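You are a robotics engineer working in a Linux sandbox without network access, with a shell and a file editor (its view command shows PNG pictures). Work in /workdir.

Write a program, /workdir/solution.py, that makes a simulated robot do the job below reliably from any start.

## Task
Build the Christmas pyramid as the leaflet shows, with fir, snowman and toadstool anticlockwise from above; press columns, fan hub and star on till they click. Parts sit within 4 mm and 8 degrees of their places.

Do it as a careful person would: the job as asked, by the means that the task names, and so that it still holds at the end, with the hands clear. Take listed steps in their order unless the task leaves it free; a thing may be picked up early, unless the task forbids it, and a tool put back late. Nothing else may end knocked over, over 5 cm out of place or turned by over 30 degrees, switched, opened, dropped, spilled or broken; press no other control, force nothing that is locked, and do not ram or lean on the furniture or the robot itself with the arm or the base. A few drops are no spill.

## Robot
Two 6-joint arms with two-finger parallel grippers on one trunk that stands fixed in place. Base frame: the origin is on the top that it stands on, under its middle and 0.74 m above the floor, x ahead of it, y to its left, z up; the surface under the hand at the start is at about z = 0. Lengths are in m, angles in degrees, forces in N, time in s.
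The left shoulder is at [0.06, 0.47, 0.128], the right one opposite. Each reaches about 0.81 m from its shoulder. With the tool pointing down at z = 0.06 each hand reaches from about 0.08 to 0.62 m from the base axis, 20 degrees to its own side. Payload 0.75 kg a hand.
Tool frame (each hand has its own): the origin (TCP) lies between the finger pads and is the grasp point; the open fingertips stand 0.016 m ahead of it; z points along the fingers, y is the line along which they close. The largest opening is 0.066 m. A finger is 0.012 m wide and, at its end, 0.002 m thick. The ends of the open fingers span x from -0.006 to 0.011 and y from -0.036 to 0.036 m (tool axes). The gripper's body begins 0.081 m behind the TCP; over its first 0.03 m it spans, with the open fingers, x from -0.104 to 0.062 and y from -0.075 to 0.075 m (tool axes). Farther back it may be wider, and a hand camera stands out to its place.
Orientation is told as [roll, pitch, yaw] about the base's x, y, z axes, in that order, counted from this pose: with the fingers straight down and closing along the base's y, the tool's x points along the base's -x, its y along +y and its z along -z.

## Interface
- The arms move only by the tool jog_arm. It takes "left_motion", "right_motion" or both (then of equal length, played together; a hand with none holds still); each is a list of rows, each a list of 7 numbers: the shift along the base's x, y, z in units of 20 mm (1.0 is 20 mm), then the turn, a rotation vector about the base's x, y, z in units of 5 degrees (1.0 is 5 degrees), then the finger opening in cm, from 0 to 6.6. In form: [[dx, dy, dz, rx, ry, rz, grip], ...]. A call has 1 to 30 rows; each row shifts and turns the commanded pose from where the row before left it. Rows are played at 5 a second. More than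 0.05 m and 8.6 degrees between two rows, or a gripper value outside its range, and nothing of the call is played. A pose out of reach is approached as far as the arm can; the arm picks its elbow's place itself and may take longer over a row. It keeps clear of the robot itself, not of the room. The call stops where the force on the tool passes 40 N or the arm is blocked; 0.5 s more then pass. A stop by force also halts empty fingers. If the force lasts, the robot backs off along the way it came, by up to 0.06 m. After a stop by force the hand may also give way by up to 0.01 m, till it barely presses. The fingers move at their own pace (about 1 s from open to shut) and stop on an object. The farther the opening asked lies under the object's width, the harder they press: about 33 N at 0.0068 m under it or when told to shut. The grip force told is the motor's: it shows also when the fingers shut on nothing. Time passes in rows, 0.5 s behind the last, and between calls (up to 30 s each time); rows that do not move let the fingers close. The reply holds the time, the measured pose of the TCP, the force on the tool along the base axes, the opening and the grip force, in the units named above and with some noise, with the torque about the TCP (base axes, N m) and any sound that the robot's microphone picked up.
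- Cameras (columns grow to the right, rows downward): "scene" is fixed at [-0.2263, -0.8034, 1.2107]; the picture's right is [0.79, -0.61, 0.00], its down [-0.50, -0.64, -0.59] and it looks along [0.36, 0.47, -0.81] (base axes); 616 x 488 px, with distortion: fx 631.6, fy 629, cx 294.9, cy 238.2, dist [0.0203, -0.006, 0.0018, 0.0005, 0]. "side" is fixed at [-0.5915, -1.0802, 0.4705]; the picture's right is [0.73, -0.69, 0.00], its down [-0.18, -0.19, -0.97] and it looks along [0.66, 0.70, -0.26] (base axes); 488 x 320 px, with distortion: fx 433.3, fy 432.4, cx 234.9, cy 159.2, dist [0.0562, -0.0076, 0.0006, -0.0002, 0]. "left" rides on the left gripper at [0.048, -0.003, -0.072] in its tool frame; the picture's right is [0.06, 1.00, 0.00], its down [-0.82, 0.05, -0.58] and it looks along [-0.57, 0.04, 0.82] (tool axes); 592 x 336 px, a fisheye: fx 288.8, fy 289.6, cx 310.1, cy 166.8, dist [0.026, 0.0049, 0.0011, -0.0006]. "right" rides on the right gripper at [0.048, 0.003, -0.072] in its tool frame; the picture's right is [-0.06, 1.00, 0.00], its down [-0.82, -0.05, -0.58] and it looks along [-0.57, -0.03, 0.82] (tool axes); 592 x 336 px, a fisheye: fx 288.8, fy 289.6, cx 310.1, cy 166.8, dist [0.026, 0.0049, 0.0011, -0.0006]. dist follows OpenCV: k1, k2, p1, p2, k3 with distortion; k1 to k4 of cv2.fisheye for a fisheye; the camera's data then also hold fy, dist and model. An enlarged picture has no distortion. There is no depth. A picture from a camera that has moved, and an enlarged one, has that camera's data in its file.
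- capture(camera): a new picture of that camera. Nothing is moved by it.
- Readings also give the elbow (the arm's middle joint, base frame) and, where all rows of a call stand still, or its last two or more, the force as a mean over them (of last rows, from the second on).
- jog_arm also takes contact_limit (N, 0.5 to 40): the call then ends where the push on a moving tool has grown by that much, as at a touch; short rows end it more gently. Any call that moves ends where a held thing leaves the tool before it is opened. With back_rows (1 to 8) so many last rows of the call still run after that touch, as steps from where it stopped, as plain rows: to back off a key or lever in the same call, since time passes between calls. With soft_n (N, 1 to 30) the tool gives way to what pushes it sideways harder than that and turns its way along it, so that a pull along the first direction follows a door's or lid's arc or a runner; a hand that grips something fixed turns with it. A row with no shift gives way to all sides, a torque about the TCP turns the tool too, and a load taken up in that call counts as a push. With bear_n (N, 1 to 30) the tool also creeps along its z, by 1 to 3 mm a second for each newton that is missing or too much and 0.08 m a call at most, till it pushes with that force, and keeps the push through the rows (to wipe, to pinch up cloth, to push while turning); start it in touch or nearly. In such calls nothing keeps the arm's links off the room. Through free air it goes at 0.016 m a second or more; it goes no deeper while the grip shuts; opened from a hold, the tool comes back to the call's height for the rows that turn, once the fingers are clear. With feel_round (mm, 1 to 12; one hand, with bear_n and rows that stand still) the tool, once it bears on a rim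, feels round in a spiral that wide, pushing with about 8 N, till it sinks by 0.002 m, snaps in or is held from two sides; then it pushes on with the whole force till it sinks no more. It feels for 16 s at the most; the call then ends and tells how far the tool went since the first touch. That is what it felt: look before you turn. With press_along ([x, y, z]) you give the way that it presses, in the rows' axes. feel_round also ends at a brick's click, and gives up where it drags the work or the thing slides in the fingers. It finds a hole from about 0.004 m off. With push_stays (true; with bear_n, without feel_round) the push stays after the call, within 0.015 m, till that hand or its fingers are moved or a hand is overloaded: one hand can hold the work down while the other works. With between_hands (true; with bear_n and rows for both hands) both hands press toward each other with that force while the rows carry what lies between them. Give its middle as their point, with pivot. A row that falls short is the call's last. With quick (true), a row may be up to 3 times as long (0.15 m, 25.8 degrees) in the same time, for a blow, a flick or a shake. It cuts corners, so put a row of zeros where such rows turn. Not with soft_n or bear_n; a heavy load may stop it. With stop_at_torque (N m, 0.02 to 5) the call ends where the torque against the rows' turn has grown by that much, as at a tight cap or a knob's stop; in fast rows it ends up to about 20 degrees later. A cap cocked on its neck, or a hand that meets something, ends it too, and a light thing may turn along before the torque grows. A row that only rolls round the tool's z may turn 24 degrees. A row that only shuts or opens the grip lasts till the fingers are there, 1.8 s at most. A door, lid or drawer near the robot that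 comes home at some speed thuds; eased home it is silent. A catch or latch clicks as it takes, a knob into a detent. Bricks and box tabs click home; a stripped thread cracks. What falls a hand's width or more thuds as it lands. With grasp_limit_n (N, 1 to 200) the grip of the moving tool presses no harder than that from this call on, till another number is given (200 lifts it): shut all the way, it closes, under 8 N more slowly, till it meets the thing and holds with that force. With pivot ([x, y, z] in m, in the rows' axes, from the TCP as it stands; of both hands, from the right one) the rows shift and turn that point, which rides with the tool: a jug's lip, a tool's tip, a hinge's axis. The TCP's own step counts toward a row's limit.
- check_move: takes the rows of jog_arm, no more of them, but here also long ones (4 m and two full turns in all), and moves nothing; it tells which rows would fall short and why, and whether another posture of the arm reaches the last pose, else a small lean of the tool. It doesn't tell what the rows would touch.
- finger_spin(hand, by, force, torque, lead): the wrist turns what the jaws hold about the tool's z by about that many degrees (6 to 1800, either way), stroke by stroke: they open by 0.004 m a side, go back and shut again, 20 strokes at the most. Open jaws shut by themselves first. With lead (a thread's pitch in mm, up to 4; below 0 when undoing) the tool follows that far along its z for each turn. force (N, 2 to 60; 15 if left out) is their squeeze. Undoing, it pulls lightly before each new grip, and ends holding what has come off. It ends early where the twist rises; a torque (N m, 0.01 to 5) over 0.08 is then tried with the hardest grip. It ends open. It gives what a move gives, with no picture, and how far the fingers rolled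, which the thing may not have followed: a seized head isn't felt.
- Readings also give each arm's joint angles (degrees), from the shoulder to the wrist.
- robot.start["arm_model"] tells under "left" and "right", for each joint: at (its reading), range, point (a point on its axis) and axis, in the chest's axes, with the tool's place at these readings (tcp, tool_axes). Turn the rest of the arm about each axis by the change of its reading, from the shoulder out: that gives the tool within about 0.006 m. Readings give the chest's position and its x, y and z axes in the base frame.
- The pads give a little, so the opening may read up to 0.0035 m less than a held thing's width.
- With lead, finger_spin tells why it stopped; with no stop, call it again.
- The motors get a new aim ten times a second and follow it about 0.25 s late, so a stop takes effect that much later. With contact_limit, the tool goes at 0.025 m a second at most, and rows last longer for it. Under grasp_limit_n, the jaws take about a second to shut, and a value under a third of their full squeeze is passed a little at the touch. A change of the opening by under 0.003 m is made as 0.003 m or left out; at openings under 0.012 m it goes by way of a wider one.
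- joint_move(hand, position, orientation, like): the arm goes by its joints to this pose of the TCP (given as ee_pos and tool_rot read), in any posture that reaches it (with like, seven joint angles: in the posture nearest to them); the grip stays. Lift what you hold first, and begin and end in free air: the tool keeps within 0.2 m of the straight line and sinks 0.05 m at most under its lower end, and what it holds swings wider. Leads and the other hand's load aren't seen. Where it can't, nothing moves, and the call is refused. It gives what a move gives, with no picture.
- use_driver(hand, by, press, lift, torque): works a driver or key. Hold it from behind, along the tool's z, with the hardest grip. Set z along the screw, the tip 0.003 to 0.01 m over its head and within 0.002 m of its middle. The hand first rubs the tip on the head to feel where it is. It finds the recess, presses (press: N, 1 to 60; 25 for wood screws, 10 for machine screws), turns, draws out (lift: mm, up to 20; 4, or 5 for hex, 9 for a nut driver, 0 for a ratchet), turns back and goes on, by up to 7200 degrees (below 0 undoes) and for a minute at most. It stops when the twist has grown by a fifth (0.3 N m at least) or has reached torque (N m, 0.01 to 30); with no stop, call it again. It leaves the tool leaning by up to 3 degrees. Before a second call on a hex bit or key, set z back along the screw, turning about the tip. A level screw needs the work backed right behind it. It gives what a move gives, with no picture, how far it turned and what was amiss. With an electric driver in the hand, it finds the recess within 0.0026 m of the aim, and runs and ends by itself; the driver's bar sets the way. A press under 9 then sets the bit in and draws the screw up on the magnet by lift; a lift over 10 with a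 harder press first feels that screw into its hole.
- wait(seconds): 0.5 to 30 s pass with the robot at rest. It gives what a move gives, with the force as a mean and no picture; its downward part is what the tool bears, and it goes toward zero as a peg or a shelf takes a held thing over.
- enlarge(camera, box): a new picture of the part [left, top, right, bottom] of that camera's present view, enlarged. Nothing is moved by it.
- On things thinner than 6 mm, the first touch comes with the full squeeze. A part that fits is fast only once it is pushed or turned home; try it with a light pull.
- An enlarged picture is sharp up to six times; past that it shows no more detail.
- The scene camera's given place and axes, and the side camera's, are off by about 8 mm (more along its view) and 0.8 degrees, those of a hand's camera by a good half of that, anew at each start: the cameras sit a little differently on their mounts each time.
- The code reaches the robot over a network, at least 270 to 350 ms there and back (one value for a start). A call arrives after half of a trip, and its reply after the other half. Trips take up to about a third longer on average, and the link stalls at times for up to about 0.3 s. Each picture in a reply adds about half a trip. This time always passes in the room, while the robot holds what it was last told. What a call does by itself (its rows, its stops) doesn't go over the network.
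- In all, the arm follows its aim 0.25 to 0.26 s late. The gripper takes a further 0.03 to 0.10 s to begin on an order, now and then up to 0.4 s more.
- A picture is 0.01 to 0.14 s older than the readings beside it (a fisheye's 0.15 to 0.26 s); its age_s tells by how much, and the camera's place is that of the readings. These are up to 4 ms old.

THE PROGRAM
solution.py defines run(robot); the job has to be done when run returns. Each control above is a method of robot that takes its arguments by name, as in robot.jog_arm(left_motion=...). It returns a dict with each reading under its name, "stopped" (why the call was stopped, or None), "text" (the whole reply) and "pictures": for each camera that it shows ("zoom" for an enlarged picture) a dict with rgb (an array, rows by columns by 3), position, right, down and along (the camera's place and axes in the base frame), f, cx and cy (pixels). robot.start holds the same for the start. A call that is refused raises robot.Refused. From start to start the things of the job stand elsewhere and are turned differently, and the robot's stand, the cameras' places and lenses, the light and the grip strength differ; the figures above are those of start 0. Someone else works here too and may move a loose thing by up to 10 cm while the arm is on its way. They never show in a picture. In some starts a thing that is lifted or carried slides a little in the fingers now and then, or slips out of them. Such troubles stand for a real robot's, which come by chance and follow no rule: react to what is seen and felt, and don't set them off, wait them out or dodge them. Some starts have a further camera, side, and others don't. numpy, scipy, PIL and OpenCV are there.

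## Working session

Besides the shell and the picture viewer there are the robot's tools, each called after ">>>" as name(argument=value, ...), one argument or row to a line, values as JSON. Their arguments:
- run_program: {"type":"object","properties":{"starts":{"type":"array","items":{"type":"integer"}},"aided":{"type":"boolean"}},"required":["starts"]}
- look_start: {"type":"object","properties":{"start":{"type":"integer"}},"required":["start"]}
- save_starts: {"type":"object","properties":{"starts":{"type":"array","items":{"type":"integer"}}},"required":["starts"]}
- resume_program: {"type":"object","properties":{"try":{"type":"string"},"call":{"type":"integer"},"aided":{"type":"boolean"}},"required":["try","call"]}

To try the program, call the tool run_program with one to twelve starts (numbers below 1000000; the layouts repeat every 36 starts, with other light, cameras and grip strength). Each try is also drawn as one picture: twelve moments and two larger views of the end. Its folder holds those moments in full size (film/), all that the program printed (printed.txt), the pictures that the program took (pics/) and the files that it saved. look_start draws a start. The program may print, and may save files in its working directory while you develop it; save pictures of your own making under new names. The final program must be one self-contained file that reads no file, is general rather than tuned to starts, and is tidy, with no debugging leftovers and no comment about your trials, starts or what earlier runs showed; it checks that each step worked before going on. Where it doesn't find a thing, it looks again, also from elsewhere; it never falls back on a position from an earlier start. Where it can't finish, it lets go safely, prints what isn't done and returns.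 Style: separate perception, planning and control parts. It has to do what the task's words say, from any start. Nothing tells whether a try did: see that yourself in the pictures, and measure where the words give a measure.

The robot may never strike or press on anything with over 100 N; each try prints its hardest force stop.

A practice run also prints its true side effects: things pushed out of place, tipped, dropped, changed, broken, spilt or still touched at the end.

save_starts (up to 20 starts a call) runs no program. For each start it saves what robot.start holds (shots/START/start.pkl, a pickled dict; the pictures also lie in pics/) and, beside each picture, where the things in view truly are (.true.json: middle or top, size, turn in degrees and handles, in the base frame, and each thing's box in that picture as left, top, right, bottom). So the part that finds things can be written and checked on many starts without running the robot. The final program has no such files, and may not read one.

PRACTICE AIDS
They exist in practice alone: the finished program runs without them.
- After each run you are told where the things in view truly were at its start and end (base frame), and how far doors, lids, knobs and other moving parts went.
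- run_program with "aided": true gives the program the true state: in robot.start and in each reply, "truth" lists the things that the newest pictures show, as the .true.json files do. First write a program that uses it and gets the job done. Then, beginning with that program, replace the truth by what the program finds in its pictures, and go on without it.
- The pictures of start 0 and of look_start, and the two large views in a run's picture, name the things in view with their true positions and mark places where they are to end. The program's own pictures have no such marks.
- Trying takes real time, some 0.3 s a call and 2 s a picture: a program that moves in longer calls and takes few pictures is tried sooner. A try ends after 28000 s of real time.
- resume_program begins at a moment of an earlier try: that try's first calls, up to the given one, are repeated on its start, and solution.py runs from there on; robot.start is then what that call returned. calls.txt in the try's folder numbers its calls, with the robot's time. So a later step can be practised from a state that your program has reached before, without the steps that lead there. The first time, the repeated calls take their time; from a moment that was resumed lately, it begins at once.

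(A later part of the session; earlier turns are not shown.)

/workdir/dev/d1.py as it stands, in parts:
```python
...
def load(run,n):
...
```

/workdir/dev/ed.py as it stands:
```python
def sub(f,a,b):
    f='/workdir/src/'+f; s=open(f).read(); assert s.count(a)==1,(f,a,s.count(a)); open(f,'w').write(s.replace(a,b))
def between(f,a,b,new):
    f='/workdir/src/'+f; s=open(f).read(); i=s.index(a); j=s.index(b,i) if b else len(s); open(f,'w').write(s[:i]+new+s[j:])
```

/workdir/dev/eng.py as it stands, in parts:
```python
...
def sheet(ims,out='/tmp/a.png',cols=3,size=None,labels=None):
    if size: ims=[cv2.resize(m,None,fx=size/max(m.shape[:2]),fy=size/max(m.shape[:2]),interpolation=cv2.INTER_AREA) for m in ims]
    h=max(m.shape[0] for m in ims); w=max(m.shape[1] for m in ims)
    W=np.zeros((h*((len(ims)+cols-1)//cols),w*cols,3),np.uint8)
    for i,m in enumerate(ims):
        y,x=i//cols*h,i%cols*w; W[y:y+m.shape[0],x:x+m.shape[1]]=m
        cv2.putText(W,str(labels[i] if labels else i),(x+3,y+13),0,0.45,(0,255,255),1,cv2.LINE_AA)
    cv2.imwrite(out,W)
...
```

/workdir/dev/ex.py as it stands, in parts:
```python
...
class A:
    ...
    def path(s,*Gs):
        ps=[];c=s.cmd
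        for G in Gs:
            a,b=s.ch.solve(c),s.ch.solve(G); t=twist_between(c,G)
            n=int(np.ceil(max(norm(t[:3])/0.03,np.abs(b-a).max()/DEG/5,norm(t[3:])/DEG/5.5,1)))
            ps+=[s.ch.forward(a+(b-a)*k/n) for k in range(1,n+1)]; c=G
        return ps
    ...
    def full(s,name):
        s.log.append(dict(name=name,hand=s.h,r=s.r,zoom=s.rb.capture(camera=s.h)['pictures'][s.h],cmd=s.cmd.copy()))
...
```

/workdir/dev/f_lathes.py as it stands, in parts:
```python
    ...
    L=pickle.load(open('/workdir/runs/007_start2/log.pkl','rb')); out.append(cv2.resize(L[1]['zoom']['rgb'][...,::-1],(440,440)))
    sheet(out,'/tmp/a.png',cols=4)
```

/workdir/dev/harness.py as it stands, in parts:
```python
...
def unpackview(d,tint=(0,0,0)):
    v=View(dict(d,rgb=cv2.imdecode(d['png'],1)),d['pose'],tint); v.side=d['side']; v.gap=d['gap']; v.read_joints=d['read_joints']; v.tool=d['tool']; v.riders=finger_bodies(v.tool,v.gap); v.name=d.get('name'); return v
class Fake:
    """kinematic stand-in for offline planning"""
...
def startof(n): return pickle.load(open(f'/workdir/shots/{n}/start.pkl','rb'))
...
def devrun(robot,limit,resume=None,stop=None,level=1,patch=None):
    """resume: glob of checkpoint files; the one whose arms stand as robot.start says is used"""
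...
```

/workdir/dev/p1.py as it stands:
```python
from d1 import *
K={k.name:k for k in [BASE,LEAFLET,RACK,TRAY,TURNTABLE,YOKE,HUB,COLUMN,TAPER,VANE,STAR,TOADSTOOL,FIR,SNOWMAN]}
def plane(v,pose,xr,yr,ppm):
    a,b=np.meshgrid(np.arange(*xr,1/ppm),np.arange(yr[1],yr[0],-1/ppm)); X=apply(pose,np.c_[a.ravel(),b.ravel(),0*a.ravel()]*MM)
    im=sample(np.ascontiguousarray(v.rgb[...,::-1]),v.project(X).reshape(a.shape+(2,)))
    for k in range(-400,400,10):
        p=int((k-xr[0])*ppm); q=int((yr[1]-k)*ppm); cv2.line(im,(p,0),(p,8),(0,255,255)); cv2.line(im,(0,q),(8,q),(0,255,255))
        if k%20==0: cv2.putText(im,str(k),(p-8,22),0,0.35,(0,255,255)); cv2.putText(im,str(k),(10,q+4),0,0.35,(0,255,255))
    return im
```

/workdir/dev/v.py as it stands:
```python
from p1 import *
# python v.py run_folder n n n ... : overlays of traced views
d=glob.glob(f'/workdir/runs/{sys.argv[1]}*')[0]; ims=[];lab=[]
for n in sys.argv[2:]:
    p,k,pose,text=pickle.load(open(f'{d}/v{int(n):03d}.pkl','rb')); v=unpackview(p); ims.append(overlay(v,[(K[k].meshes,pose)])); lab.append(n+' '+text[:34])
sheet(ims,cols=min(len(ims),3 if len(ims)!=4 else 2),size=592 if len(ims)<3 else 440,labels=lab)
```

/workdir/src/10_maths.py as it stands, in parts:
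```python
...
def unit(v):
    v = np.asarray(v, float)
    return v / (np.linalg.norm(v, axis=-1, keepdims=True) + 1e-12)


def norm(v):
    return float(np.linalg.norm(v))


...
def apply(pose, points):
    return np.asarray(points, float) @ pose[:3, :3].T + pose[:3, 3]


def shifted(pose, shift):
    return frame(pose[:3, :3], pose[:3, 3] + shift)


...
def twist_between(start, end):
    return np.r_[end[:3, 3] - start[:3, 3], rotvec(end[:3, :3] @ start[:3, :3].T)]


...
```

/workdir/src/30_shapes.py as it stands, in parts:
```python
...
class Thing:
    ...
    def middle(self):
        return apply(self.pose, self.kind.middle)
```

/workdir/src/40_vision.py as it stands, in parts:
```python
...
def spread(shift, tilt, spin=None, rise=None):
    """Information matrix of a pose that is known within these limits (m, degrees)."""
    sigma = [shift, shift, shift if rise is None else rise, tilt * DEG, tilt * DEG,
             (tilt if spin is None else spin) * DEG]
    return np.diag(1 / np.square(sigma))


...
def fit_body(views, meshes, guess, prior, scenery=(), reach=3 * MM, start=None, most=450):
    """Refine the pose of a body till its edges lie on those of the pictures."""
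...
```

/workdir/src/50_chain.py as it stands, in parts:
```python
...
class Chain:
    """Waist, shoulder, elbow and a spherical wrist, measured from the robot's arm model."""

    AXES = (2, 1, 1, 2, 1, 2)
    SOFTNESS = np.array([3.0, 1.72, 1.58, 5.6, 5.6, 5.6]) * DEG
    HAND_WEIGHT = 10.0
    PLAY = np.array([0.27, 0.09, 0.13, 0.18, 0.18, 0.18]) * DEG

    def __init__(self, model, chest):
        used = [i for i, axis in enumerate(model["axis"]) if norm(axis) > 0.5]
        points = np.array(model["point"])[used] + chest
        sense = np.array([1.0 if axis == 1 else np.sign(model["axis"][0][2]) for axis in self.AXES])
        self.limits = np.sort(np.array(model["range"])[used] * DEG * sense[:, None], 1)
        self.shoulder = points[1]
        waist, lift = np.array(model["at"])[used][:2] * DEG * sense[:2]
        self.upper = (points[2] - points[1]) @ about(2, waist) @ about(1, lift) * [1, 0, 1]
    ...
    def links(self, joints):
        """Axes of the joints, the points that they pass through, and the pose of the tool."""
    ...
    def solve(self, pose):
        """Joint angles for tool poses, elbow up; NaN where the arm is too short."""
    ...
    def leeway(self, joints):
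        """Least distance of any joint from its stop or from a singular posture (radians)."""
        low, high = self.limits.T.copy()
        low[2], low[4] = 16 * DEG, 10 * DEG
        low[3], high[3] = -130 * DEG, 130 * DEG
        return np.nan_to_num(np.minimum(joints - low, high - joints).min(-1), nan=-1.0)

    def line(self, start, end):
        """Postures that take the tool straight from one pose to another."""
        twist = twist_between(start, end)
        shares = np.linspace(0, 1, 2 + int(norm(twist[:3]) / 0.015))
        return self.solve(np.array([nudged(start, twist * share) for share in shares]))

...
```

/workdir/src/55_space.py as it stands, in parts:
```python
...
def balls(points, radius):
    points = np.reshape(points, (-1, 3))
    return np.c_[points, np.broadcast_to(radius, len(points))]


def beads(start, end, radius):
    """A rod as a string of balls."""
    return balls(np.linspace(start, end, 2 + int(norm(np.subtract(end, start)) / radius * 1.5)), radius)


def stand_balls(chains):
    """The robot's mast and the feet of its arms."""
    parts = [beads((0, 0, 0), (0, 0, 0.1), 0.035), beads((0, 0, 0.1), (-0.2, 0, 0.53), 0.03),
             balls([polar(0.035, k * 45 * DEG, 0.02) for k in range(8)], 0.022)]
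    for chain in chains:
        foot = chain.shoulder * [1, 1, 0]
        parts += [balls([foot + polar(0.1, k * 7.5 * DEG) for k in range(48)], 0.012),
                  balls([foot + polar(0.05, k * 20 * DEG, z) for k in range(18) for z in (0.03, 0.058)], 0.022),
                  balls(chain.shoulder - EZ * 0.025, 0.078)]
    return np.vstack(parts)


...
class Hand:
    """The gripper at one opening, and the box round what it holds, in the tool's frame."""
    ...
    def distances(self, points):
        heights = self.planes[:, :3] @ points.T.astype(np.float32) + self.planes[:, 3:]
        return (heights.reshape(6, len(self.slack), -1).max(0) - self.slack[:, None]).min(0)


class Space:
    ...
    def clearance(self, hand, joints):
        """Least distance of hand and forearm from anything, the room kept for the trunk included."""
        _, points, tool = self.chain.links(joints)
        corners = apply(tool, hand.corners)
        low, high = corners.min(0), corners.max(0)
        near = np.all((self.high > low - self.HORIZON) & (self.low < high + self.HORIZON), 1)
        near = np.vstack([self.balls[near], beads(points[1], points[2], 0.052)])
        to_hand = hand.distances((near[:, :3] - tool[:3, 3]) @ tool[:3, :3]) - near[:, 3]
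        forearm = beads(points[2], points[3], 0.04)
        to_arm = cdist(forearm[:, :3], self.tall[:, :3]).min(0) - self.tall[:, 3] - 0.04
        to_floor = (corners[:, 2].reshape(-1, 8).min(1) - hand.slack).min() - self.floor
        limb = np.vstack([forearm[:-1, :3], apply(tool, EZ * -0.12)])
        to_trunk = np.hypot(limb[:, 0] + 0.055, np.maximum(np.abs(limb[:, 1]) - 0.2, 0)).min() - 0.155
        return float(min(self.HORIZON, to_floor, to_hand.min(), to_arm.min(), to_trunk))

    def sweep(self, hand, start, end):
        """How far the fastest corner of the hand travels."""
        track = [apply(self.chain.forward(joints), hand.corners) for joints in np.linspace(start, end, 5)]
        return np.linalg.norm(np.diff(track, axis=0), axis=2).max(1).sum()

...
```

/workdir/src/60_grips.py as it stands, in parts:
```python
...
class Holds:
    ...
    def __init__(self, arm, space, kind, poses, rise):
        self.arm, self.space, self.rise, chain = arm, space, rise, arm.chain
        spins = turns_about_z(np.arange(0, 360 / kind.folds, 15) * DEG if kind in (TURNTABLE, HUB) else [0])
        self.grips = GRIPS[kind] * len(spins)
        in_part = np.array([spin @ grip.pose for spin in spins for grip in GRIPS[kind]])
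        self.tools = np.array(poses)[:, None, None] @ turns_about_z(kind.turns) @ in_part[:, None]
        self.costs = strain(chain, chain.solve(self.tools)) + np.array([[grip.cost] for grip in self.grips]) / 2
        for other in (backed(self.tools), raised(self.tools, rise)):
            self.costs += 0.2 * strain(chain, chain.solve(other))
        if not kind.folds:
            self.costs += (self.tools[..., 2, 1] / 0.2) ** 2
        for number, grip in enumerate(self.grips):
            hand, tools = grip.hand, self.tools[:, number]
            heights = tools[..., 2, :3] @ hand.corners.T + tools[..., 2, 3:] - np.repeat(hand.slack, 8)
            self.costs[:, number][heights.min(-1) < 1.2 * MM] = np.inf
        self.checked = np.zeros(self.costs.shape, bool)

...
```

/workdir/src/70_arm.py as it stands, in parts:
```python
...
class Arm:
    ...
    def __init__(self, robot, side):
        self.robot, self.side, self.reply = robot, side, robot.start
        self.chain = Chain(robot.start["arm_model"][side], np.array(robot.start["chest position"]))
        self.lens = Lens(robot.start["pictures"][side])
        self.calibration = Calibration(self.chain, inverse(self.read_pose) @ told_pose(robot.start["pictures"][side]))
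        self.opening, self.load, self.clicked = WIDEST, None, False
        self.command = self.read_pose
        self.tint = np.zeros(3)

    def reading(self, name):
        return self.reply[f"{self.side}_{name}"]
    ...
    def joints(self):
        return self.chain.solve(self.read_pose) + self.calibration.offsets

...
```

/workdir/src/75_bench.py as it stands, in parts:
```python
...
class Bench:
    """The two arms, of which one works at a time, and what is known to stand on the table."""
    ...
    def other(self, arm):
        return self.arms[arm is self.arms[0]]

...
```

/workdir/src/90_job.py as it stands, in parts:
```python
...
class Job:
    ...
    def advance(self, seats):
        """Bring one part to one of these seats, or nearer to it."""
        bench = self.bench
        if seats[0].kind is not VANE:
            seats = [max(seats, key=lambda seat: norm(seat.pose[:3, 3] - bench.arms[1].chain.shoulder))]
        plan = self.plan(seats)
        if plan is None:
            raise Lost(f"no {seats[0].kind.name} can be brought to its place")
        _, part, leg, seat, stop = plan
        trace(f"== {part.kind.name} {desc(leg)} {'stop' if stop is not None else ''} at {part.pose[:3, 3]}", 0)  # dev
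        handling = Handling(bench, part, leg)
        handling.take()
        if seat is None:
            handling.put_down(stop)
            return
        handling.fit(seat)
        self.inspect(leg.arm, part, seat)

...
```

```bash
cd /workdir/dev; cat > k3.py <<'E'
from p1 import *
import re
out=pickle.load(open('/workdir/runs/021_start0/probe.pkl','rb')); B=Bench(Fake(startof(0))); c=B.arms[1].chain
H=[];Fr=[];other={}
for s,e,g,t in out:
    m=re.search(r"fall short: row 5 \(row 5: the arm would meet the robot's body; short by ([\d.]+) m and ([\d.]+)",t)
    if m and float(m[2])<1: H.append((c.solve(shifted(e,EX*float(m[1]))),g))
    elif t.startswith('every'): Fr.append((c.solve(e),g))
    else: k=re.sub(r'[\d.]+','#',t)[:110]; other[k]=other.get(k,0)+1
print(len(H),len(Fr),other)
pickle.dump((H,Fr),open('probe_hits.pkl','wb'))
import matplotlib; matplotlib.use('Agg'); import matplotlib.pyplot as P
f,ax=P.subplots(2,3,figsize=(15,9)); 
for q,g in H:
    _,p,T=c.links(q); X=np.vstack([apply(T,Hand(g/100).corners)]); fa=p[3]-EX*.03
    i=X[:,0].argmin(); x=X[i]; col='bgcmrkky'[min(i//8//2 if i<48 else i//8-3,7)]
    if fa[0]<x[0]: x=fa; col='y'
    ax[0,0].plot(x[1],x[0],col+'.'); ax[0,1].plot(x[2],x[0],col+'.'); ax[0,2].scatter(x[1],x[2],c=[x[0]],vmin=-.02,vmax=.12,cmap='jet')
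    ax[1,0].plot(p[3][1],p[3][0],'k.'); ax[1,1].plot(p[3][2],p[3][0],'k.')
for q,g in Fr:
    _,p,T=c.links(q); X=apply(T,Hand(g/100).corners); x=X[X[:,0].argmin()]; ax[1,2].scatter(x[1],x[2],c=[x[0]],vmin=-.08,vmax=.12,cmap='jet')
P.tight_layout(); P.savefig('/tmp/a.png',dpi=75)
E
timeout 100 python3 k3.py
```

```text
497 41 {'right hand would fall short: row # (row #: joint # at its end (# is at the shoulder); short by # m and # degre': 1, "right hand would fall short: row #, # (row #: the arm would meet the robot's body; short by # m and # degrees;": 7, "right hand would fall short: row # (row #: the arm would meet the robot's body; short by # m and # degrees; no": 1, "right hand would fall short: row # (row #: the arm can't take that pose from this posture; short by # m and # ": 1}Traceback (most recent call last):
  File "/workdir/dev/k3.py", line 12, in <module>
    import matplotlib; matplotlib.use('Agg'); import matplotlib.pyplot as P
    ^^^^^^^^^^^^^^^^^
ModuleNotFoundError: No module named 'matplotlib'
```

View /tmp/a.png

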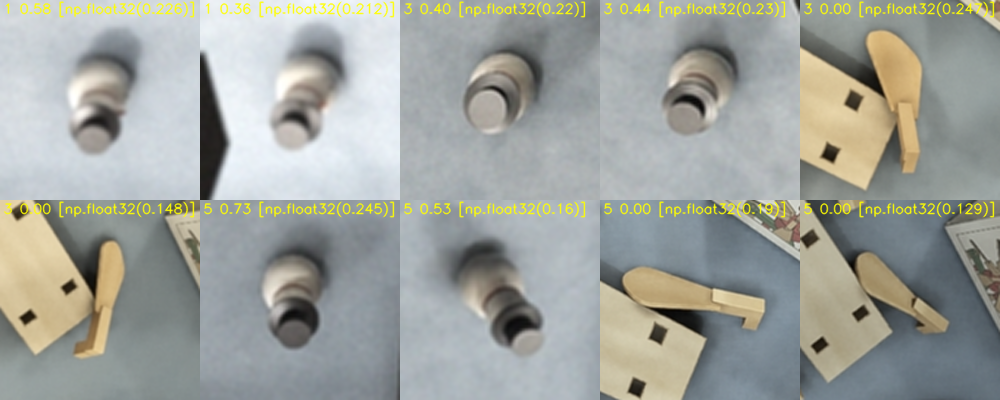

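```bash
cd /workdir/dev; cat >> eng.py <<'E'
def scatter(x,y,c=None,xr=None,yr=None,size=(440,330),cr=None):
    x,y=np.array(x),np.array(y); xr=xr or (x.min(),x.max()); yr=yr or (y.min(),y.max()); im=np.full((size[1],size[0],3),255,np.uint8)
    c=np.zeros(len(x)) if c is None else np.array(c,float); cr=cr or (c.min(),c.max()+1e-9)
    cols=cv2.applyColorMap((np.clip((c-cr[0])/(cr[1]-cr[0]),0,1)*255).astype(np.uint8)[:,None],cv2.COLORMAP_JET)[:,0]
    X=lambda v:int(35+(v-xr[0])/(xr[1]-xr[0])*(size[0]-45)); Y=lambda v:int(size[1]-18-(v-yr[0])/(yr[1]-yr[0])*(size[1]-28))
    for v in np.linspace(*xr,6): cv2.line(im,(X(v),0),(X(v),size[1]),(220,)*3); cv2.putText(im,f'{v:.3g}',(X(v)-14,size[1]-3),0,.35,(0,0,0))
    for v in np.linspace(*yr,6): cv2.line(im,(0,Y(v)),(size[0],Y(v)),(220,)*3); cv2.putText(im,f'{v:.3g}',(0,Y(v)+3),0,.35,(0,0,0))
    for a,b,k in zip(x,y,cols): cv2.circle(im,(X(a),Y(b)),2,tuple(map(int,k)),-1)
    return im
E
cat > k4.py <<'E'
from p1 import *
H,Fr=pickle.load(open('probe_hits.pkl','rb')); B=Bench(Fake(startof(0))); c=B.arms[1].chain
def ext(q,g):
    _,p,T=c.links(q); X=apply(T,Hand(g/100).corners); i=X[:,0].argmin(); return np.r_[X[i],i//8,p[3],apply(T,EZ*-.12),T[:3,3]]*1e3
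A=np.array([ext(*h) for h in H if not np.isnan(h[0]).any()]); F=np.array([ext(*h) for h in Fr])
sheet([scatter(A[:,1],A[:,0],A[:,3],(-500,200),(-100,150)),scatter(A[:,2],A[:,0],A[:,3],(0,500),(-100,150)),scatter(A[:,5],A[:,4],A[:,6],(-500,200),(-50,300)),scatter(A[:,8],A[:,7],A[:,9],(-500,200),(-50,200)),scatter(A[:,9],A[:,7],A[:,8],(0,500),(-50,200)),scatter(A[:,11],A[:,10],A[:,12],(-500,200),(-50,200))],labels=['corner y-x','corner z-x','wrist y-x','palm y-x','palm z-x','tcp'])
E
timeout 100 python3 k4.py
```

```text
(no output)
```

View /tmp/a.png

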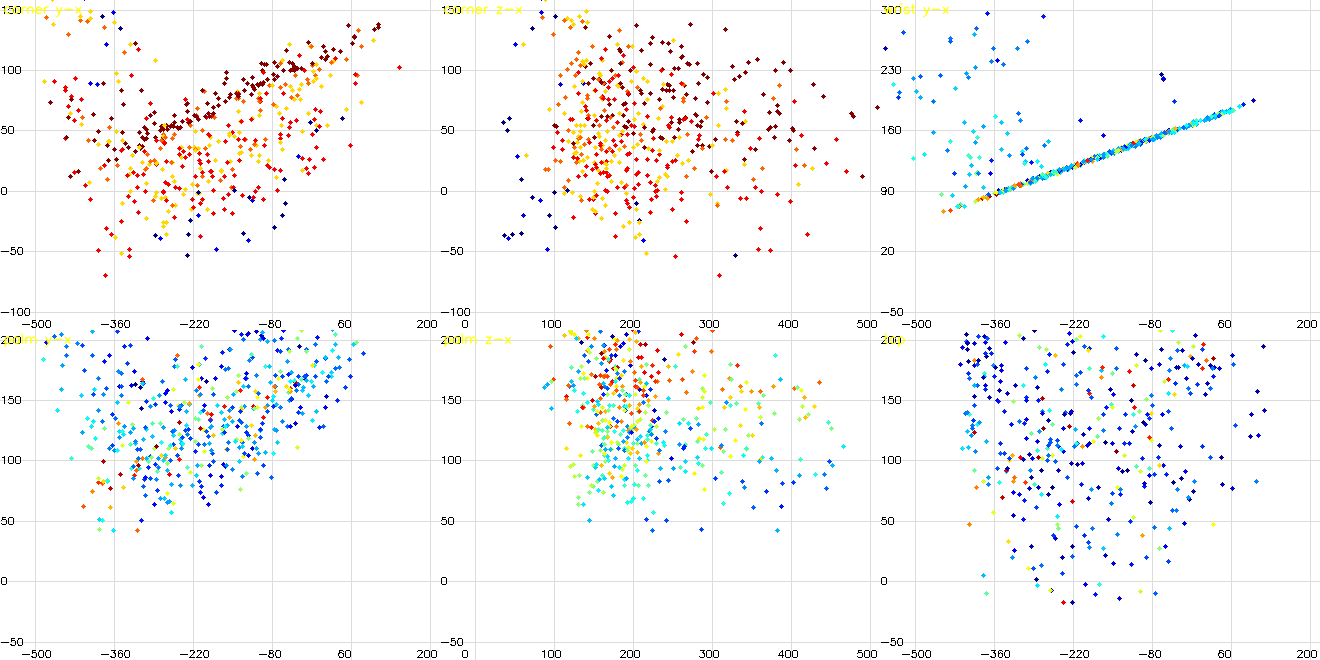

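```bash
cd /workdir/dev; cat > k5.py <<'E'
from p1 import *
H,Fr=pickle.load(open('probe_hits.pkl','rb')); B=Bench(Fake(startof(0))); c=B.arms[1].chain
H=[h for h in H if not np.isnan(h[0]).any()]
w=np.array([h[0][0]/DEG for h in H]); print(np.percentile(w[w>74],[0,2,10,50,90,100]),max(h[0][0]/DEG for h in Fr))
def feats(q,g):
    _,p,T=c.links(q); h=Hand(g/100); loc=lambda b:(b[:,:3]-T[:3,3])@T[:3,:3]
    foot=c.shoulder*[1,1,0]; b=B.stand; own=np.linalg.norm(b[:,:2]-foot[:2],axis=1)<.12; mast=np.abs(b[:,1])<.1
    d=h.distances(loc(b))-b[:,3]; ua=beads(p[1],p[2],.052); X=apply(T,h.corners); i=np.linalg.norm(X[:,:2]-foot[:2],axis=1).argmin()
    return np.r_[d[own].min(),d[mast].min(),(h.distances(loc(ua))-.052).min(),norm(X[i,:2]-foot[:2]),X[i,2],i//8/1e3]*1e3
R=np.array([feats(*h) for h in H if h[0][0]/DEG<75]); print(len(R)); np.set_printoptions(precision=0)
print(R[R[:,1]<60][:,:3].T)
R=R[R[:,1]>=60]; print(np.percentile(np.minimum(R[:,0],R[:,2]),[0,10,50,75,90,97,100])); print(R[np.minimum(R[:,0],R[:,2])>5].T)
R=np.array([feats(*h) for h in H if h[0][0]/DEG>75]); print(np.sort(R[:,1])[:8],np.sort(R[:,0])[:8])
print([startof(n)['arm_model']['right']['point'][0] for n in (0,1,5)])
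E
timeout 100 python3 k5.py
```

```text
[74.56  75.985 76.384 76.756 77.072 77.788] 77.3625012025832
82
[[124. 265. 188. 207. 245.]
 [  7.   4.  22.   7.  -7.]
 [ 99. 111. 120. 147. 114.]]
[-47. -33. -11.   1.  14.  32.  59.]
[[ 12.  59.  45.  32.  13.  33.  31.   8.   9.  17.  11.  14.  29.  11.   9.   5.]
 [231. 187. 215. 200. 145. 169. 230. 194. 167. 283. 168. 176. 101. 137. 222. 160.]
 [ 34.  69.  45.  25.  41.  37.  31.  34.  41.  42.  37.  30.  35.  25.  44.  33.]
 [ 94.  21.  11. 133. 109. 116. 123.  92. 106.  98. 103. 116. 116. 112. 112.  97.]
 [118. 304. 306. 154.  98.  84.  57. 163. 131. 133. 108. 157.  49. 107. 141. 131.]
 [  6.   6.   9.   6.   6.   1.   0.   6.   6.   6.   6.   6.   0.   8.   6.   6.]]
[-11.  -3.  -3.  -2.   2.   3.   6.   6.] [-27. -22. -22. -22. -21. -21. -17. -16.]
[[0.06, -0.47, -0.048], [0.06, -0.47, -0.048], [0.06, -0.47, -0.048]]
```

```bash
cd /workdir/dev; python3 - <<'E'
from ed import *
sub('50_chain.py','''        return np.nan_to_num(np.minimum(joints - low, high - joints).min(-1), nan=-1.0)''','''        waist = 6 * (self.WIDEST_SWING - np.abs(joints[..., 0]))
        return np.nan_to_num(np.minimum(np.minimum(joints - low, high - joints).min(-1), waist), nan=-1.0)''')
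sub('50_chain.py',"    HAND_WEIGHT = 10.0\n","    HAND_WEIGHT = 10.0\n    WIDEST_SWING = 74 * DEG\n")
between('55_space.py','        limb = np.vstack','    def sweep','''        return float(min(self.HORIZON, to_floor, to_hand.min(), to_arm.min()))

''')
sub('55_space.py',", the room kept for the trunk included","")
sub('55_space.py',"beads(points[1], points[2], 0.052)","beads(points[1], points[2], 0.07)")
sub('55_space.py',"balls(chain.shoulder - EZ * 0.025, 0.078)","balls(chain.shoulder - EZ * 0.012, 0.095)")
sub('55_space.py',"beads((0, 0, 0), (0, 0, 0.1), 0.035), beads((0, 0, 0.1), (-0.2, 0, 0.53), 0.03)","beads((0, 0, 0.03), (0, 0, 0.1), 0.047), beads((0, 0, 0.1), (-0.2, 0, 0.53), 0.042)")
sub('60_grips.py','''        if not kind.folds:
''','''        for tool in arm.shunned:
            apart = (self.tools - tool)[..., :3, :] / [0.6, 0.6, 0.6, 0.04]
            self.costs += 5 * np.exp(-np.sum(apart ** 2, (-2, -1)))
        if not kind.folds:
''')
sub('70_arm.py',"        self.tint = np.zeros(3)\n","        self.tint = np.zeros(3)\n        self.shunned = []\n")
E
cat > ../solution.py <<'E'
import sys; sys.path.insert(0,'/workdir/dev')
from harness import *
def fix(job):
    for a in job.bench.arms: a.shunned=[]
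    job.bench.stand=stand_balls([a.chain for a in job.bench.arms])
def run(robot): devrun(robot,900,'020_start0/cp68.pkl',stop=4,level=2,patch=fix)
E
sed -i "s/^    line=f\"{t:5.0f}/    line=f\"{t:5.0f}/" harness.py; sed -i 's/at {part.pose\[:3, 3\]}/at {part.pose[:3, 3] * 1e3}/' ../src/90_job.py; tail -3 ../runs/020_start0/calls.txt | cut -c1-200
```

```text
67 154.1 s jog_arm
68 154.5 s enlarge
69 176.6 s jog_arm
```

>>> resume_program(
  try="020_start0",
  call=68,
)

```text
start 0: the program ran to its end; ended at 311 s after 59 calls; force stops 0; side effects: py toadstool is still touched; picture: runs/022_start0/film.png
truly, at the start (base frame, m): round pyramid base middle [0.318, -0.042, 0.023], turned -90.0 degrees; spindle turntable middle [0.136, -0.144, 0.068], turned -100.0 degrees; little fir middle [0.082, -0.054, 0.028], turned 179.0 degrees; little snowman middle [0.164, -0.294, 0.026], turned -10.0 degrees; little toadstool middle [0.2, -0.526, 0.021], turned 90.0 degrees; thin taper middle [0.377, -0.455, 0.04], turned -94.0 degrees; thin taper middle [0.432, -0.459, 0.04], turned -94.0 degrees; thin taper middle [0.487, -0.462, 0.04], turned -94.0 degrees; three-armed yoke middle [0.374, -0.258, 0.006], turned -94.0 degrees; fan vane middle [0.237, 0.387, 0.008], turned -71.0 degrees; fan vane middle [0.427, 0.34, 0.03], turned 0.0 degrees; fan vane middle [0.123, 0.239, 0.008], turned 178.0 degrees; fan vane middle [0.429, 0.236, 0.008], turned 69.0 degrees; fan vane middle [0.267, 0.268, 0.008], turned 153.0 degrees; fan vane middle [0.464, 0.425, 0.008], turned 10.0 degrees; turned column middle [0.38, -0.399, 0.078], turned -94.0 degrees
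truly, at the end (base frame, m): round pyramid base middle [0.318, -0.042, 0.023], turned -90.0 degrees; spindle turntable middle [0.317, -0.042, 0.096], turned 91.0 degrees; little fir middle [0.082, -0.054, 0.028], turned 179.0 degrees; little snowman middle [0.352, -0.041, 0.062], turned -120.0 degrees; little toadstool middle [0.236, -0.259, 0.05], turned 133.0 degrees; thin taper middle [0.377, -0.455, 0.04], turned -94.0 degrees; thin taper middle [0.432, -0.459, 0.04], turned -94.0 degrees; thin taper middle [0.487, -0.462, 0.04], turned -94.0 degrees; three-armed yoke middle [0.374, -0.258, 0.006], turned -94.0 degrees; fan vane middle [0.237, 0.387, 0.008], turned -71.0 degrees; fan vane middle [0.427, 0.34, 0.03], turned 0.0 degrees; fan vane middle [0.123, 0.239, 0.008], turned 178.0 degrees; fan vane middle [0.429, 0.236, 0.008], turned 69.0 degrees; fan vane middle [0.267, 0.268, 0.008], turned 153.0 degrees; fan vane middle [0.464, 0.425, 0.008], turned 10.0 degrees; turned column middle [0.38, -0.399, 0.078], turned -94.0 degrees
6  0.7] F[2.3, 2.9, 0.5] 
  243 sink to -1.0: at 1.5 off [0.  0.7] F[1.4, 1.4, 1.2] 
  253 confirm turntable q0.85 n452 [-1.7  1.9  0.4  0.2 -0.1  1.1] [11]
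  253 inspect q0.93 n204 [0.3 0.3 0.9 0.3 0.2 3. ] [12]
  253 checkpoint 106
  253 == toadstool r tilt40^ pt[0.0, 0.0, 27.0] c0.7 e106 stop at [ 200.  -523.9   -0.1]
  263 see toadstool q0.73 n183 [-1.6 -1.  -2.1 -0.1 -0.2  0.6] [13]
  267 land [ 1.  -0.4  0.5] j[ 0.1 -0.1 -0.2 -0.1  0.1 -0.1]
  267 see toadstool q0.57 n471 [ 1.  -2.5 -0.2 -5.5 -2.  -0.6] [14]
  267 pad miss [0.2 0.1 1.3]
  270 gap 26.3 of 28.0 force 32.2
  272 gap 26.3 of 28.0 force 32.4
  281 see toadstool q0.65 n277 [ 0.9 -0.3  0.  -0.1 -1.6  0.3] [15]
  290 checkpoint 120
  290 == toadstool r tilt20v pt[0.0, 0.0, 27.0] c0.3 e65  at [ 239.5 -259.7   -0.6]
  297 see toadstool q0.89 n182 [-3.6  0.9 -1.9  0.5 -0.6 -0.7] [16]
  301 land [1.3 1.1 1.1] j[-0.1  0.  -0.3  0.1  0.2 -0.1]
  306 land [ 0.2  0.2 -0.6] j[ 0.   0.   0.1 -0.  -0.3 -0. ]
  306 see toadstool q0.84 n466 [ 0.  -0.1  0.  -0.1  0.2  0.1] [17]
  306 pad miss [-0.5  0.2 -0.5]
  308 gap 26.2 of 28.0 force 32.1
  311 gap 26.2 of 28.0 force 32.3
Traceback (most recent call last):
  File "/workdir/src/90_job.py", line 128, in run
    self.advance(seats)
    ~~~~~~~~~~~~^^^^^^^
  File "/workdir/src/90_job.py", line 98, in advance
    handling.fit(seat)
    ~~~~~~~~~~~~^^^^^^
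  File "/workdir/src/80_handling.py", line 132, in fit
    self.go_to(raised(self.leg.place, seat.rise))
    ~~~~~~~~~~^^^^^^^^^^^^^^^^^^^^^^^^^^^^^^^^^^^
  File "/workdir/src/80_handling.py", line 55, in go_to
    raise Setback(f"the {self.arm.side} arm finds no way with the {self.kind.name}")
eng.Setback: the right arm finds no way with the toadstool

time_s: 311.1
left_ee_pos: [0.31, 0.4714, 0.3048]
left_tool_rot: [0.6, -9.7, 1.8]
left_ft_force: [-0.5, -0.2, 0.4]
left_moment: [0.01, 0.0, 0.0]
left_finger_gap: 0.066
left_finger_force: 0.1
left_joint angles: [0.6, -25.1, 0.0, 100.3, -1.0, 95.2, 2.2]
left_elbow: [-0.013, 0.4712, 0.425]
right_ee_pos: [0.2379, -0.2637, 0.0612]
right_tool_rot: [4.4, -18.2, -152.6]
right_ft_force: [1.2, -0.2, -1.0]
right_moment: [-0.07, 0.09, 0.11]
right_finger_gap: 0.0262
right_finger_force: 32.3
right_joint angles: [47.7, 5.7, 0.0, 118.9, 2.1, 74.0, -161.3]
right_elbow: [0.12, -0.4039, 0.4211]
right joints allow a turn about the tool's z of: [330.0, -10.0]
chest position: [0.0, 0.0001, 0.1279]
chest axes: [[1.0, 0.0, 0.0], [0.0, 1.0, 0.0], [0.0, 0.0, 1.0]]
calls 59 real 225
```

```bash
cd /workdir; head -42 runs/022_start0/trace.txt; ls runs/022_start0 | tr '\n' ' '; cd dev; python3 v.py 022 1 2 3 5 7 9 11 13 14
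```

```text
  154 checkpoint 68
  154 == turntable r tilt10^ pt[0.0, 0.0, 80.0] c0.0 e81  at [ 137.7 -142.9   -0.3]
  159 see turntable q0.78 n605 [ 0.5  0.6 -1.9  0.4 -0.1 -0.3] [1]
  163 land [-0.4  0.3  0.3] j[ 0.  -0.1  0.1  0.1 -0.1  0.1]
  163 see turntable q0.73 n1133 [ 0.2  0.2 -0.5 -0.  -0.1  0. ] [2]
  163 pad miss [-0.5 -0.3  0.7]
  165 gap 11.8 of 12.9 force 21.1
  168 gap 11.8 of 12.9 force 21.1
  179 gap 11.8 of 12.9 force 20.9
  179 see turntable q0.76 n509 [-0.4  0.   0.2 -0.2 -0.  -0. ] [3]
  179 confirm base q0.82 n328 [-0.  -0.2 -0.3  0.2 -0.   0. ] [4]
  183 land [ 0.5 -0.   0.1] j[-0.  -0.1  0.2 -0.  -0.2  0. ]
  186 sink to 12.5: at 13.2 off [0.2 0.6] F[1.3, 0.6, -0.8] 
  188 sink to 6.5: at 6.9 off [-0.1  0.4] F[-1.4, -2.2, -3.2] 
  190 sink to -1.0: at 0.1 off [-0.7 -0.3] F[-0.2, 0.6, -0.5] 
  200 confirm base q0.71 n440 [-0.6  0.5  0.2 -0.1 -0.2 -0.1] [5]
  200 inspect q0.94 n329 [-0.9  0.7 -1.   0.1  0.3  0.5] [6]
  200 checkpoint 86
  200 == snowman r tilt20^ pt[0.0, 0.0, 48.0] c0.3 e68  at [ 164.5 -293.7   -0.1]
  205 see snowman q0.94 n180 [ 0.2  0.8 -0.5  0.2 -0.2  0.2] [7]
  210 land [0.8 1.3 0.1] j[ 0.   0.2 -0.2 -0.  -0.  -0.1]
  210 see snowman q0.91 n474 [ 0.  -0.3 -1.5 -0.1  0.   0.3] [8]
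  210 pad miss [ 1.  -0.   2.1]
  212 gap 12.4 of 13.8 force 21.6
  214 gap 12.5 of 13.8 force 22.5
  223 gap 12.5 of 13.8 force 22.3
  223 see snowman q0.80 n238 [ 0.3 -1.   0.5 -0.2 -0.2  1. ] [9]
  223 confirm turntable q0.94 n501 [ 1.8 -1.1 -1.  -0.1 -0.   0.1] [10]
  227 land [-0.9 -0.7  0.7] j[-0.1 -0.   0.   0.3  0.3 -0.1]
  231 land [ 0.7  0.9 -1.1] j[ 0.1  0.2 -0.2 -0.1 -0.1 -0. ]
  235 land [ 0.6  0.5 -0.3] j[-0.  -0.1  0.2  0.1 -0.4 -0. ]
  238 land [ 0.2 -0.1  2. ] j[ 0.   0.  -0.5 -0.1  0.5  0.1]
  241 sink to 5.5: at 7.2 off [-0.6  0.7] F[2.3, 2.9, 0.5] 
  243 sink to -1.0: at 1.5 off [0.  0.7] F[1.4, 1.4, 1.2] 
  253 confirm turntable q0.85 n452 [-1.7  1.9  0.4  0.2 -0.1  1.1] [11]
  253 inspect q0.93 n204 [0.3 0.3 0.9 0.3 0.2 3. ] [12]
  253 checkpoint 106
  253 == toadstool r tilt40^ pt[0.0, 0.0, 27.0] c0.7 e106 stop at [ 200.  -523.9   -0.1]
  263 see toadstool q0.73 n183 [-1.6 -1.  -2.1 -0.1 -0.2  0.6] [13]
  267 land [ 1.  -0.4  0.5] j[ 0.1 -0.1 -0.2 -0.1  0.1 -0.1]
  267 see toadstool q0.57 n471 [ 1.  -2.5 -0.2 -5.5 -2.  -0.6] [14]
  267 pad miss [0.2 0.1 1.3]
calls.txt cp106.pkl cp120.pkl cp68.pkl cp86.pkl film film.png log.pkl pics printed.txt solution.py trace.txt v001.pkl v002.pkl v003.pkl v004.pkl v005.pkl v006.pkl v007.pkl v008.pkl v009.pkl v010.pkl v011.pkl v012.pkl v013.pkl v014.pkl v015.pkl v016.pkl v017.pkl 
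```

View /tmp/a.png

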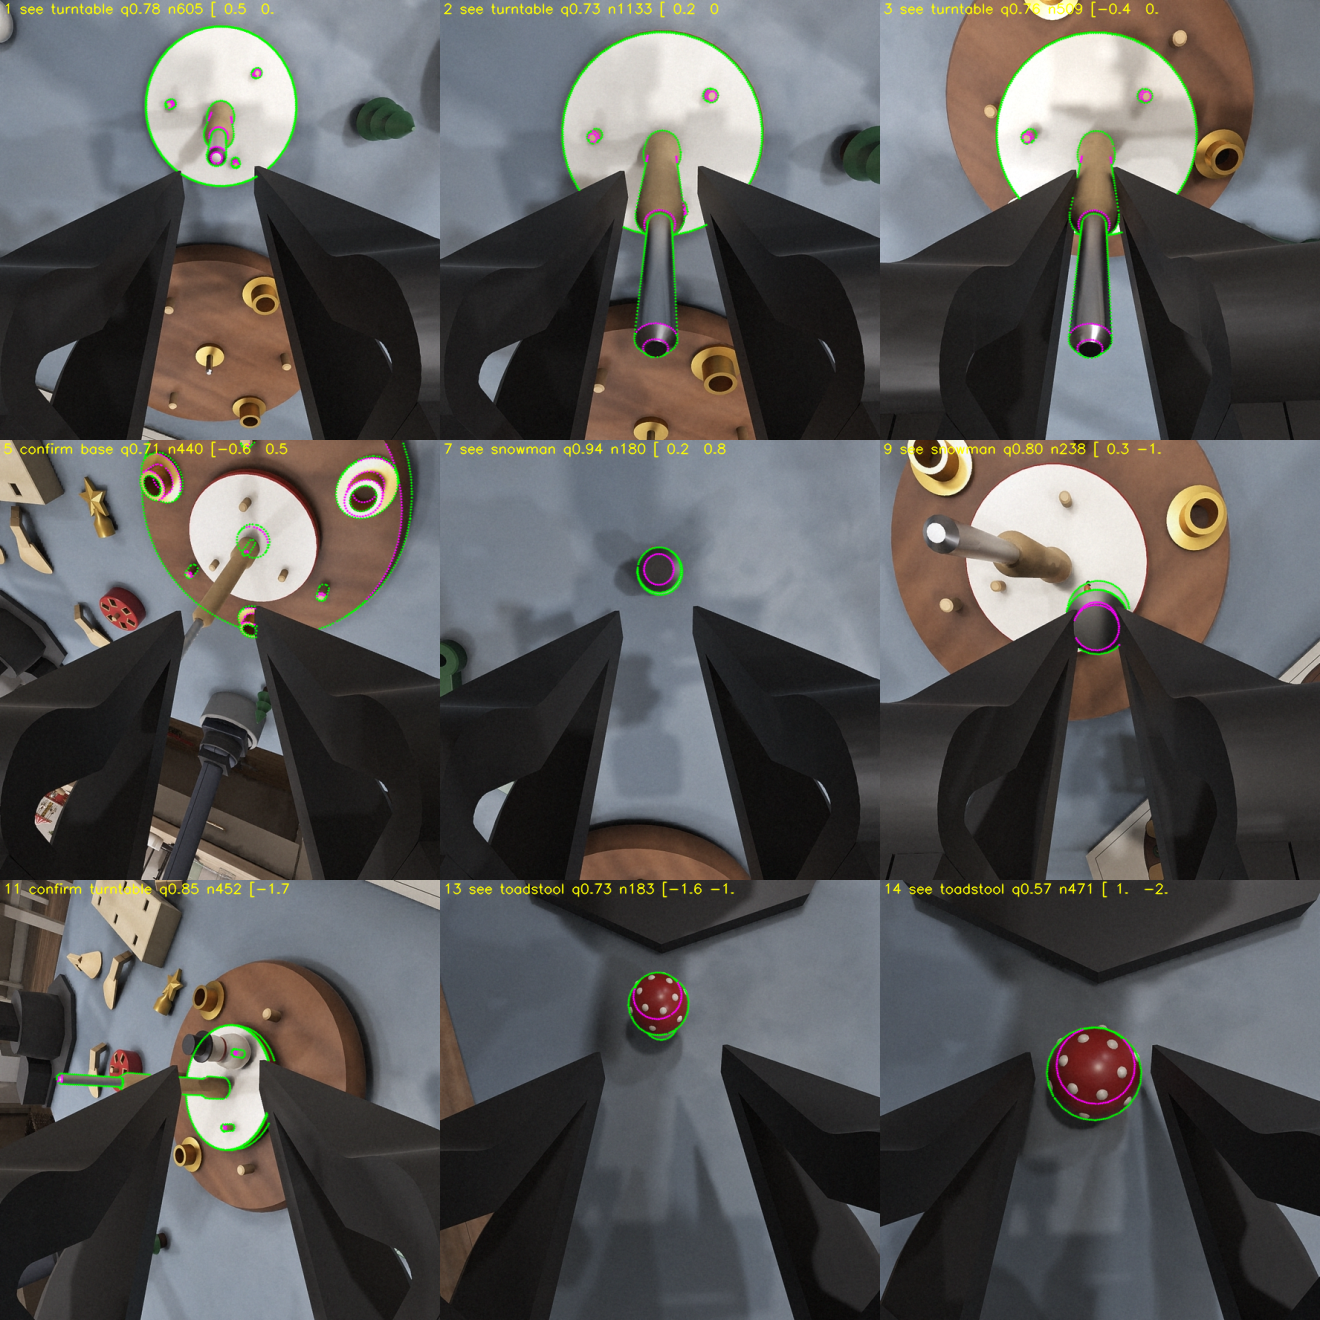

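```bash
cd /workdir/dev; cat > s1.py <<'E'
from p1 import *
def lv(run,n):
    p,k,pose,text=pickle.load(open(glob.glob(f'/workdir/runs/{run}*')[0]+f'/v{n:03d}.pkl','rb')); return unpackview(p),K[k],pose
def scale(views,kind,pose,scen=(),tilt=.3):
    P=[];E=[];W=[]
    for v in views:
        f=fit_body([v],kind.meshes,pose,spread(.01,tilt,3),scen,2*MM)
        if f.count<30: continue
        P.append(apply(f.pose,kind.middle)); E.append(v.eye); print('   ',f"q{f.quality:.2f}",(P[-1]-apply(pose,kind.middle))*1e3,unit(P[-1]-v.eye),round(norm(P[-1]-v.eye)*1e3),twist_between(pose,f.pose)[3:]/DEG)
    P=np.array(P);D=P-E; dP=P-P.mean(0); dD=D-D.mean(0); s=-(dP*dD).sum()/(dD*dD).sum()
    print(kind.name,'scale',round(1+s,4),'res',np.abs(dP+s*dD).max()*1e3,'at',(P+s*D).mean(0)*1e3-[0,0,kind.middle[2]*1e3])
if __name__=='__main__':
    np.set_printoptions(precision=2)
    for ns in ([1,2],[7,8],[13,14],[16,17],[6,10,11]):
        L=[lv('022',n) for n in ns]; scale([l[0] for l in L],L[0][1],L[0][2])
    tt=lv('022',10); b=lv('022',4)
    scale([lv('022',n)[0] for n in (1,4,5,10,11)],BASE,b[2],[(TURNTABLE.meshes,tt[2])])
E
timeout 100 python3 s1.py
```

```text
    q0.81 [ 0.14  0.05 -0.62] [ 0.12  0.06 -0.99] 159 [-0.01 -0.03  0.03]
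    q0.64 [ 0.06  0.29 -0.39] [ 0.28  0.16 -0.95] 102 [ 0.06 -0.1  -0.02]
turntable scale 0.9962 res 0.10699134277461415 at [ 138.32 -142.45   -2.28]
    q0.87 [-0.02  0.01 -0.46] [ 0.   -0.03 -1.  ] 172 [ 0.04  0.02 -0.12]
    q0.87 [ 0.06 -0.35 -1.33] [ 0.08  0.1  -0.99] 117 [-0.11  0.   -0.29]
snowman scale 1.0154 res 0.11348519256825615 at [ 164.82 -293.14   -3.78]
    q0.76 [-0.33  0.07 -0.83] [-0.36  0.07 -0.93] 155 [-0.04 -0.07  0.16]
    q0.53 [ 0.22 -0.07 -0.95] [-0.15  0.02 -0.99] 97 [ 0.01 -0.01  0.41]
toadstool scale 0.9955 res 0.18159310536075712 at [ 198.43 -524.85   -2.48]
    q0.87 [-0.28 -0.15 -0.47] [-0.54 -0.26 -0.8 ] 155 [ 0.02 -0.03  0.33]
    q0.77 [ 0.13 -0.12  0.06] [-0.66 -0.31 -0.68] 93 [-0.01  0.12  0.03]
toadstool scale 0.9903 res 0.09595513756435187 at [ 236.29 -258.77   -1.77]
    q0.71 [-0.12  0.1  -0.49] [-0.59  0.38 -0.71] 203 [0.09 0.15 0.09]
    q0.53 [ 1.77 -0.93 -1.12] [-0.2  -0.1  -0.97] 121 [-0.13 -0.04  0.04]
    q0.62 [-0.19  0.88 -0.83] [-0.51  0.68 -0.53] 236 [ 0.14 -0.05  1.26]
turntable scale 0.9873 res 0.5203241575231161 at [320.63 -41.78  27.65]
    q0.81 [-1.58 -0.07 -0.76] [ 0.66  0.36 -0.66] 304 [-0.05  0.13 -0.07]
    q0.78 [ 0.02 -0.04 -0.02] [-0.11 -0.09 -0.99] 212 [ 0.09 -0.02  0.01]
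    q0.68 [-0.66  0.58  0.21] [-0.46  0.3  -0.84] 259 [-0.14 -0.21 -0.06]
    q0.85 [ 0.44  0.18 -0.6 ] [-0.13 -0.06 -0.99] 192 [ 0.08 -0.25 -0.01]
    q0.75 [ 0.06  0.56 -0.29] [-0.42  0.57 -0.7 ] 279 [-0.28 -0.16  0.07]
base scale 1.0027 res 0.7683004306284933 at [320.16 -41.54  -1.36]
```

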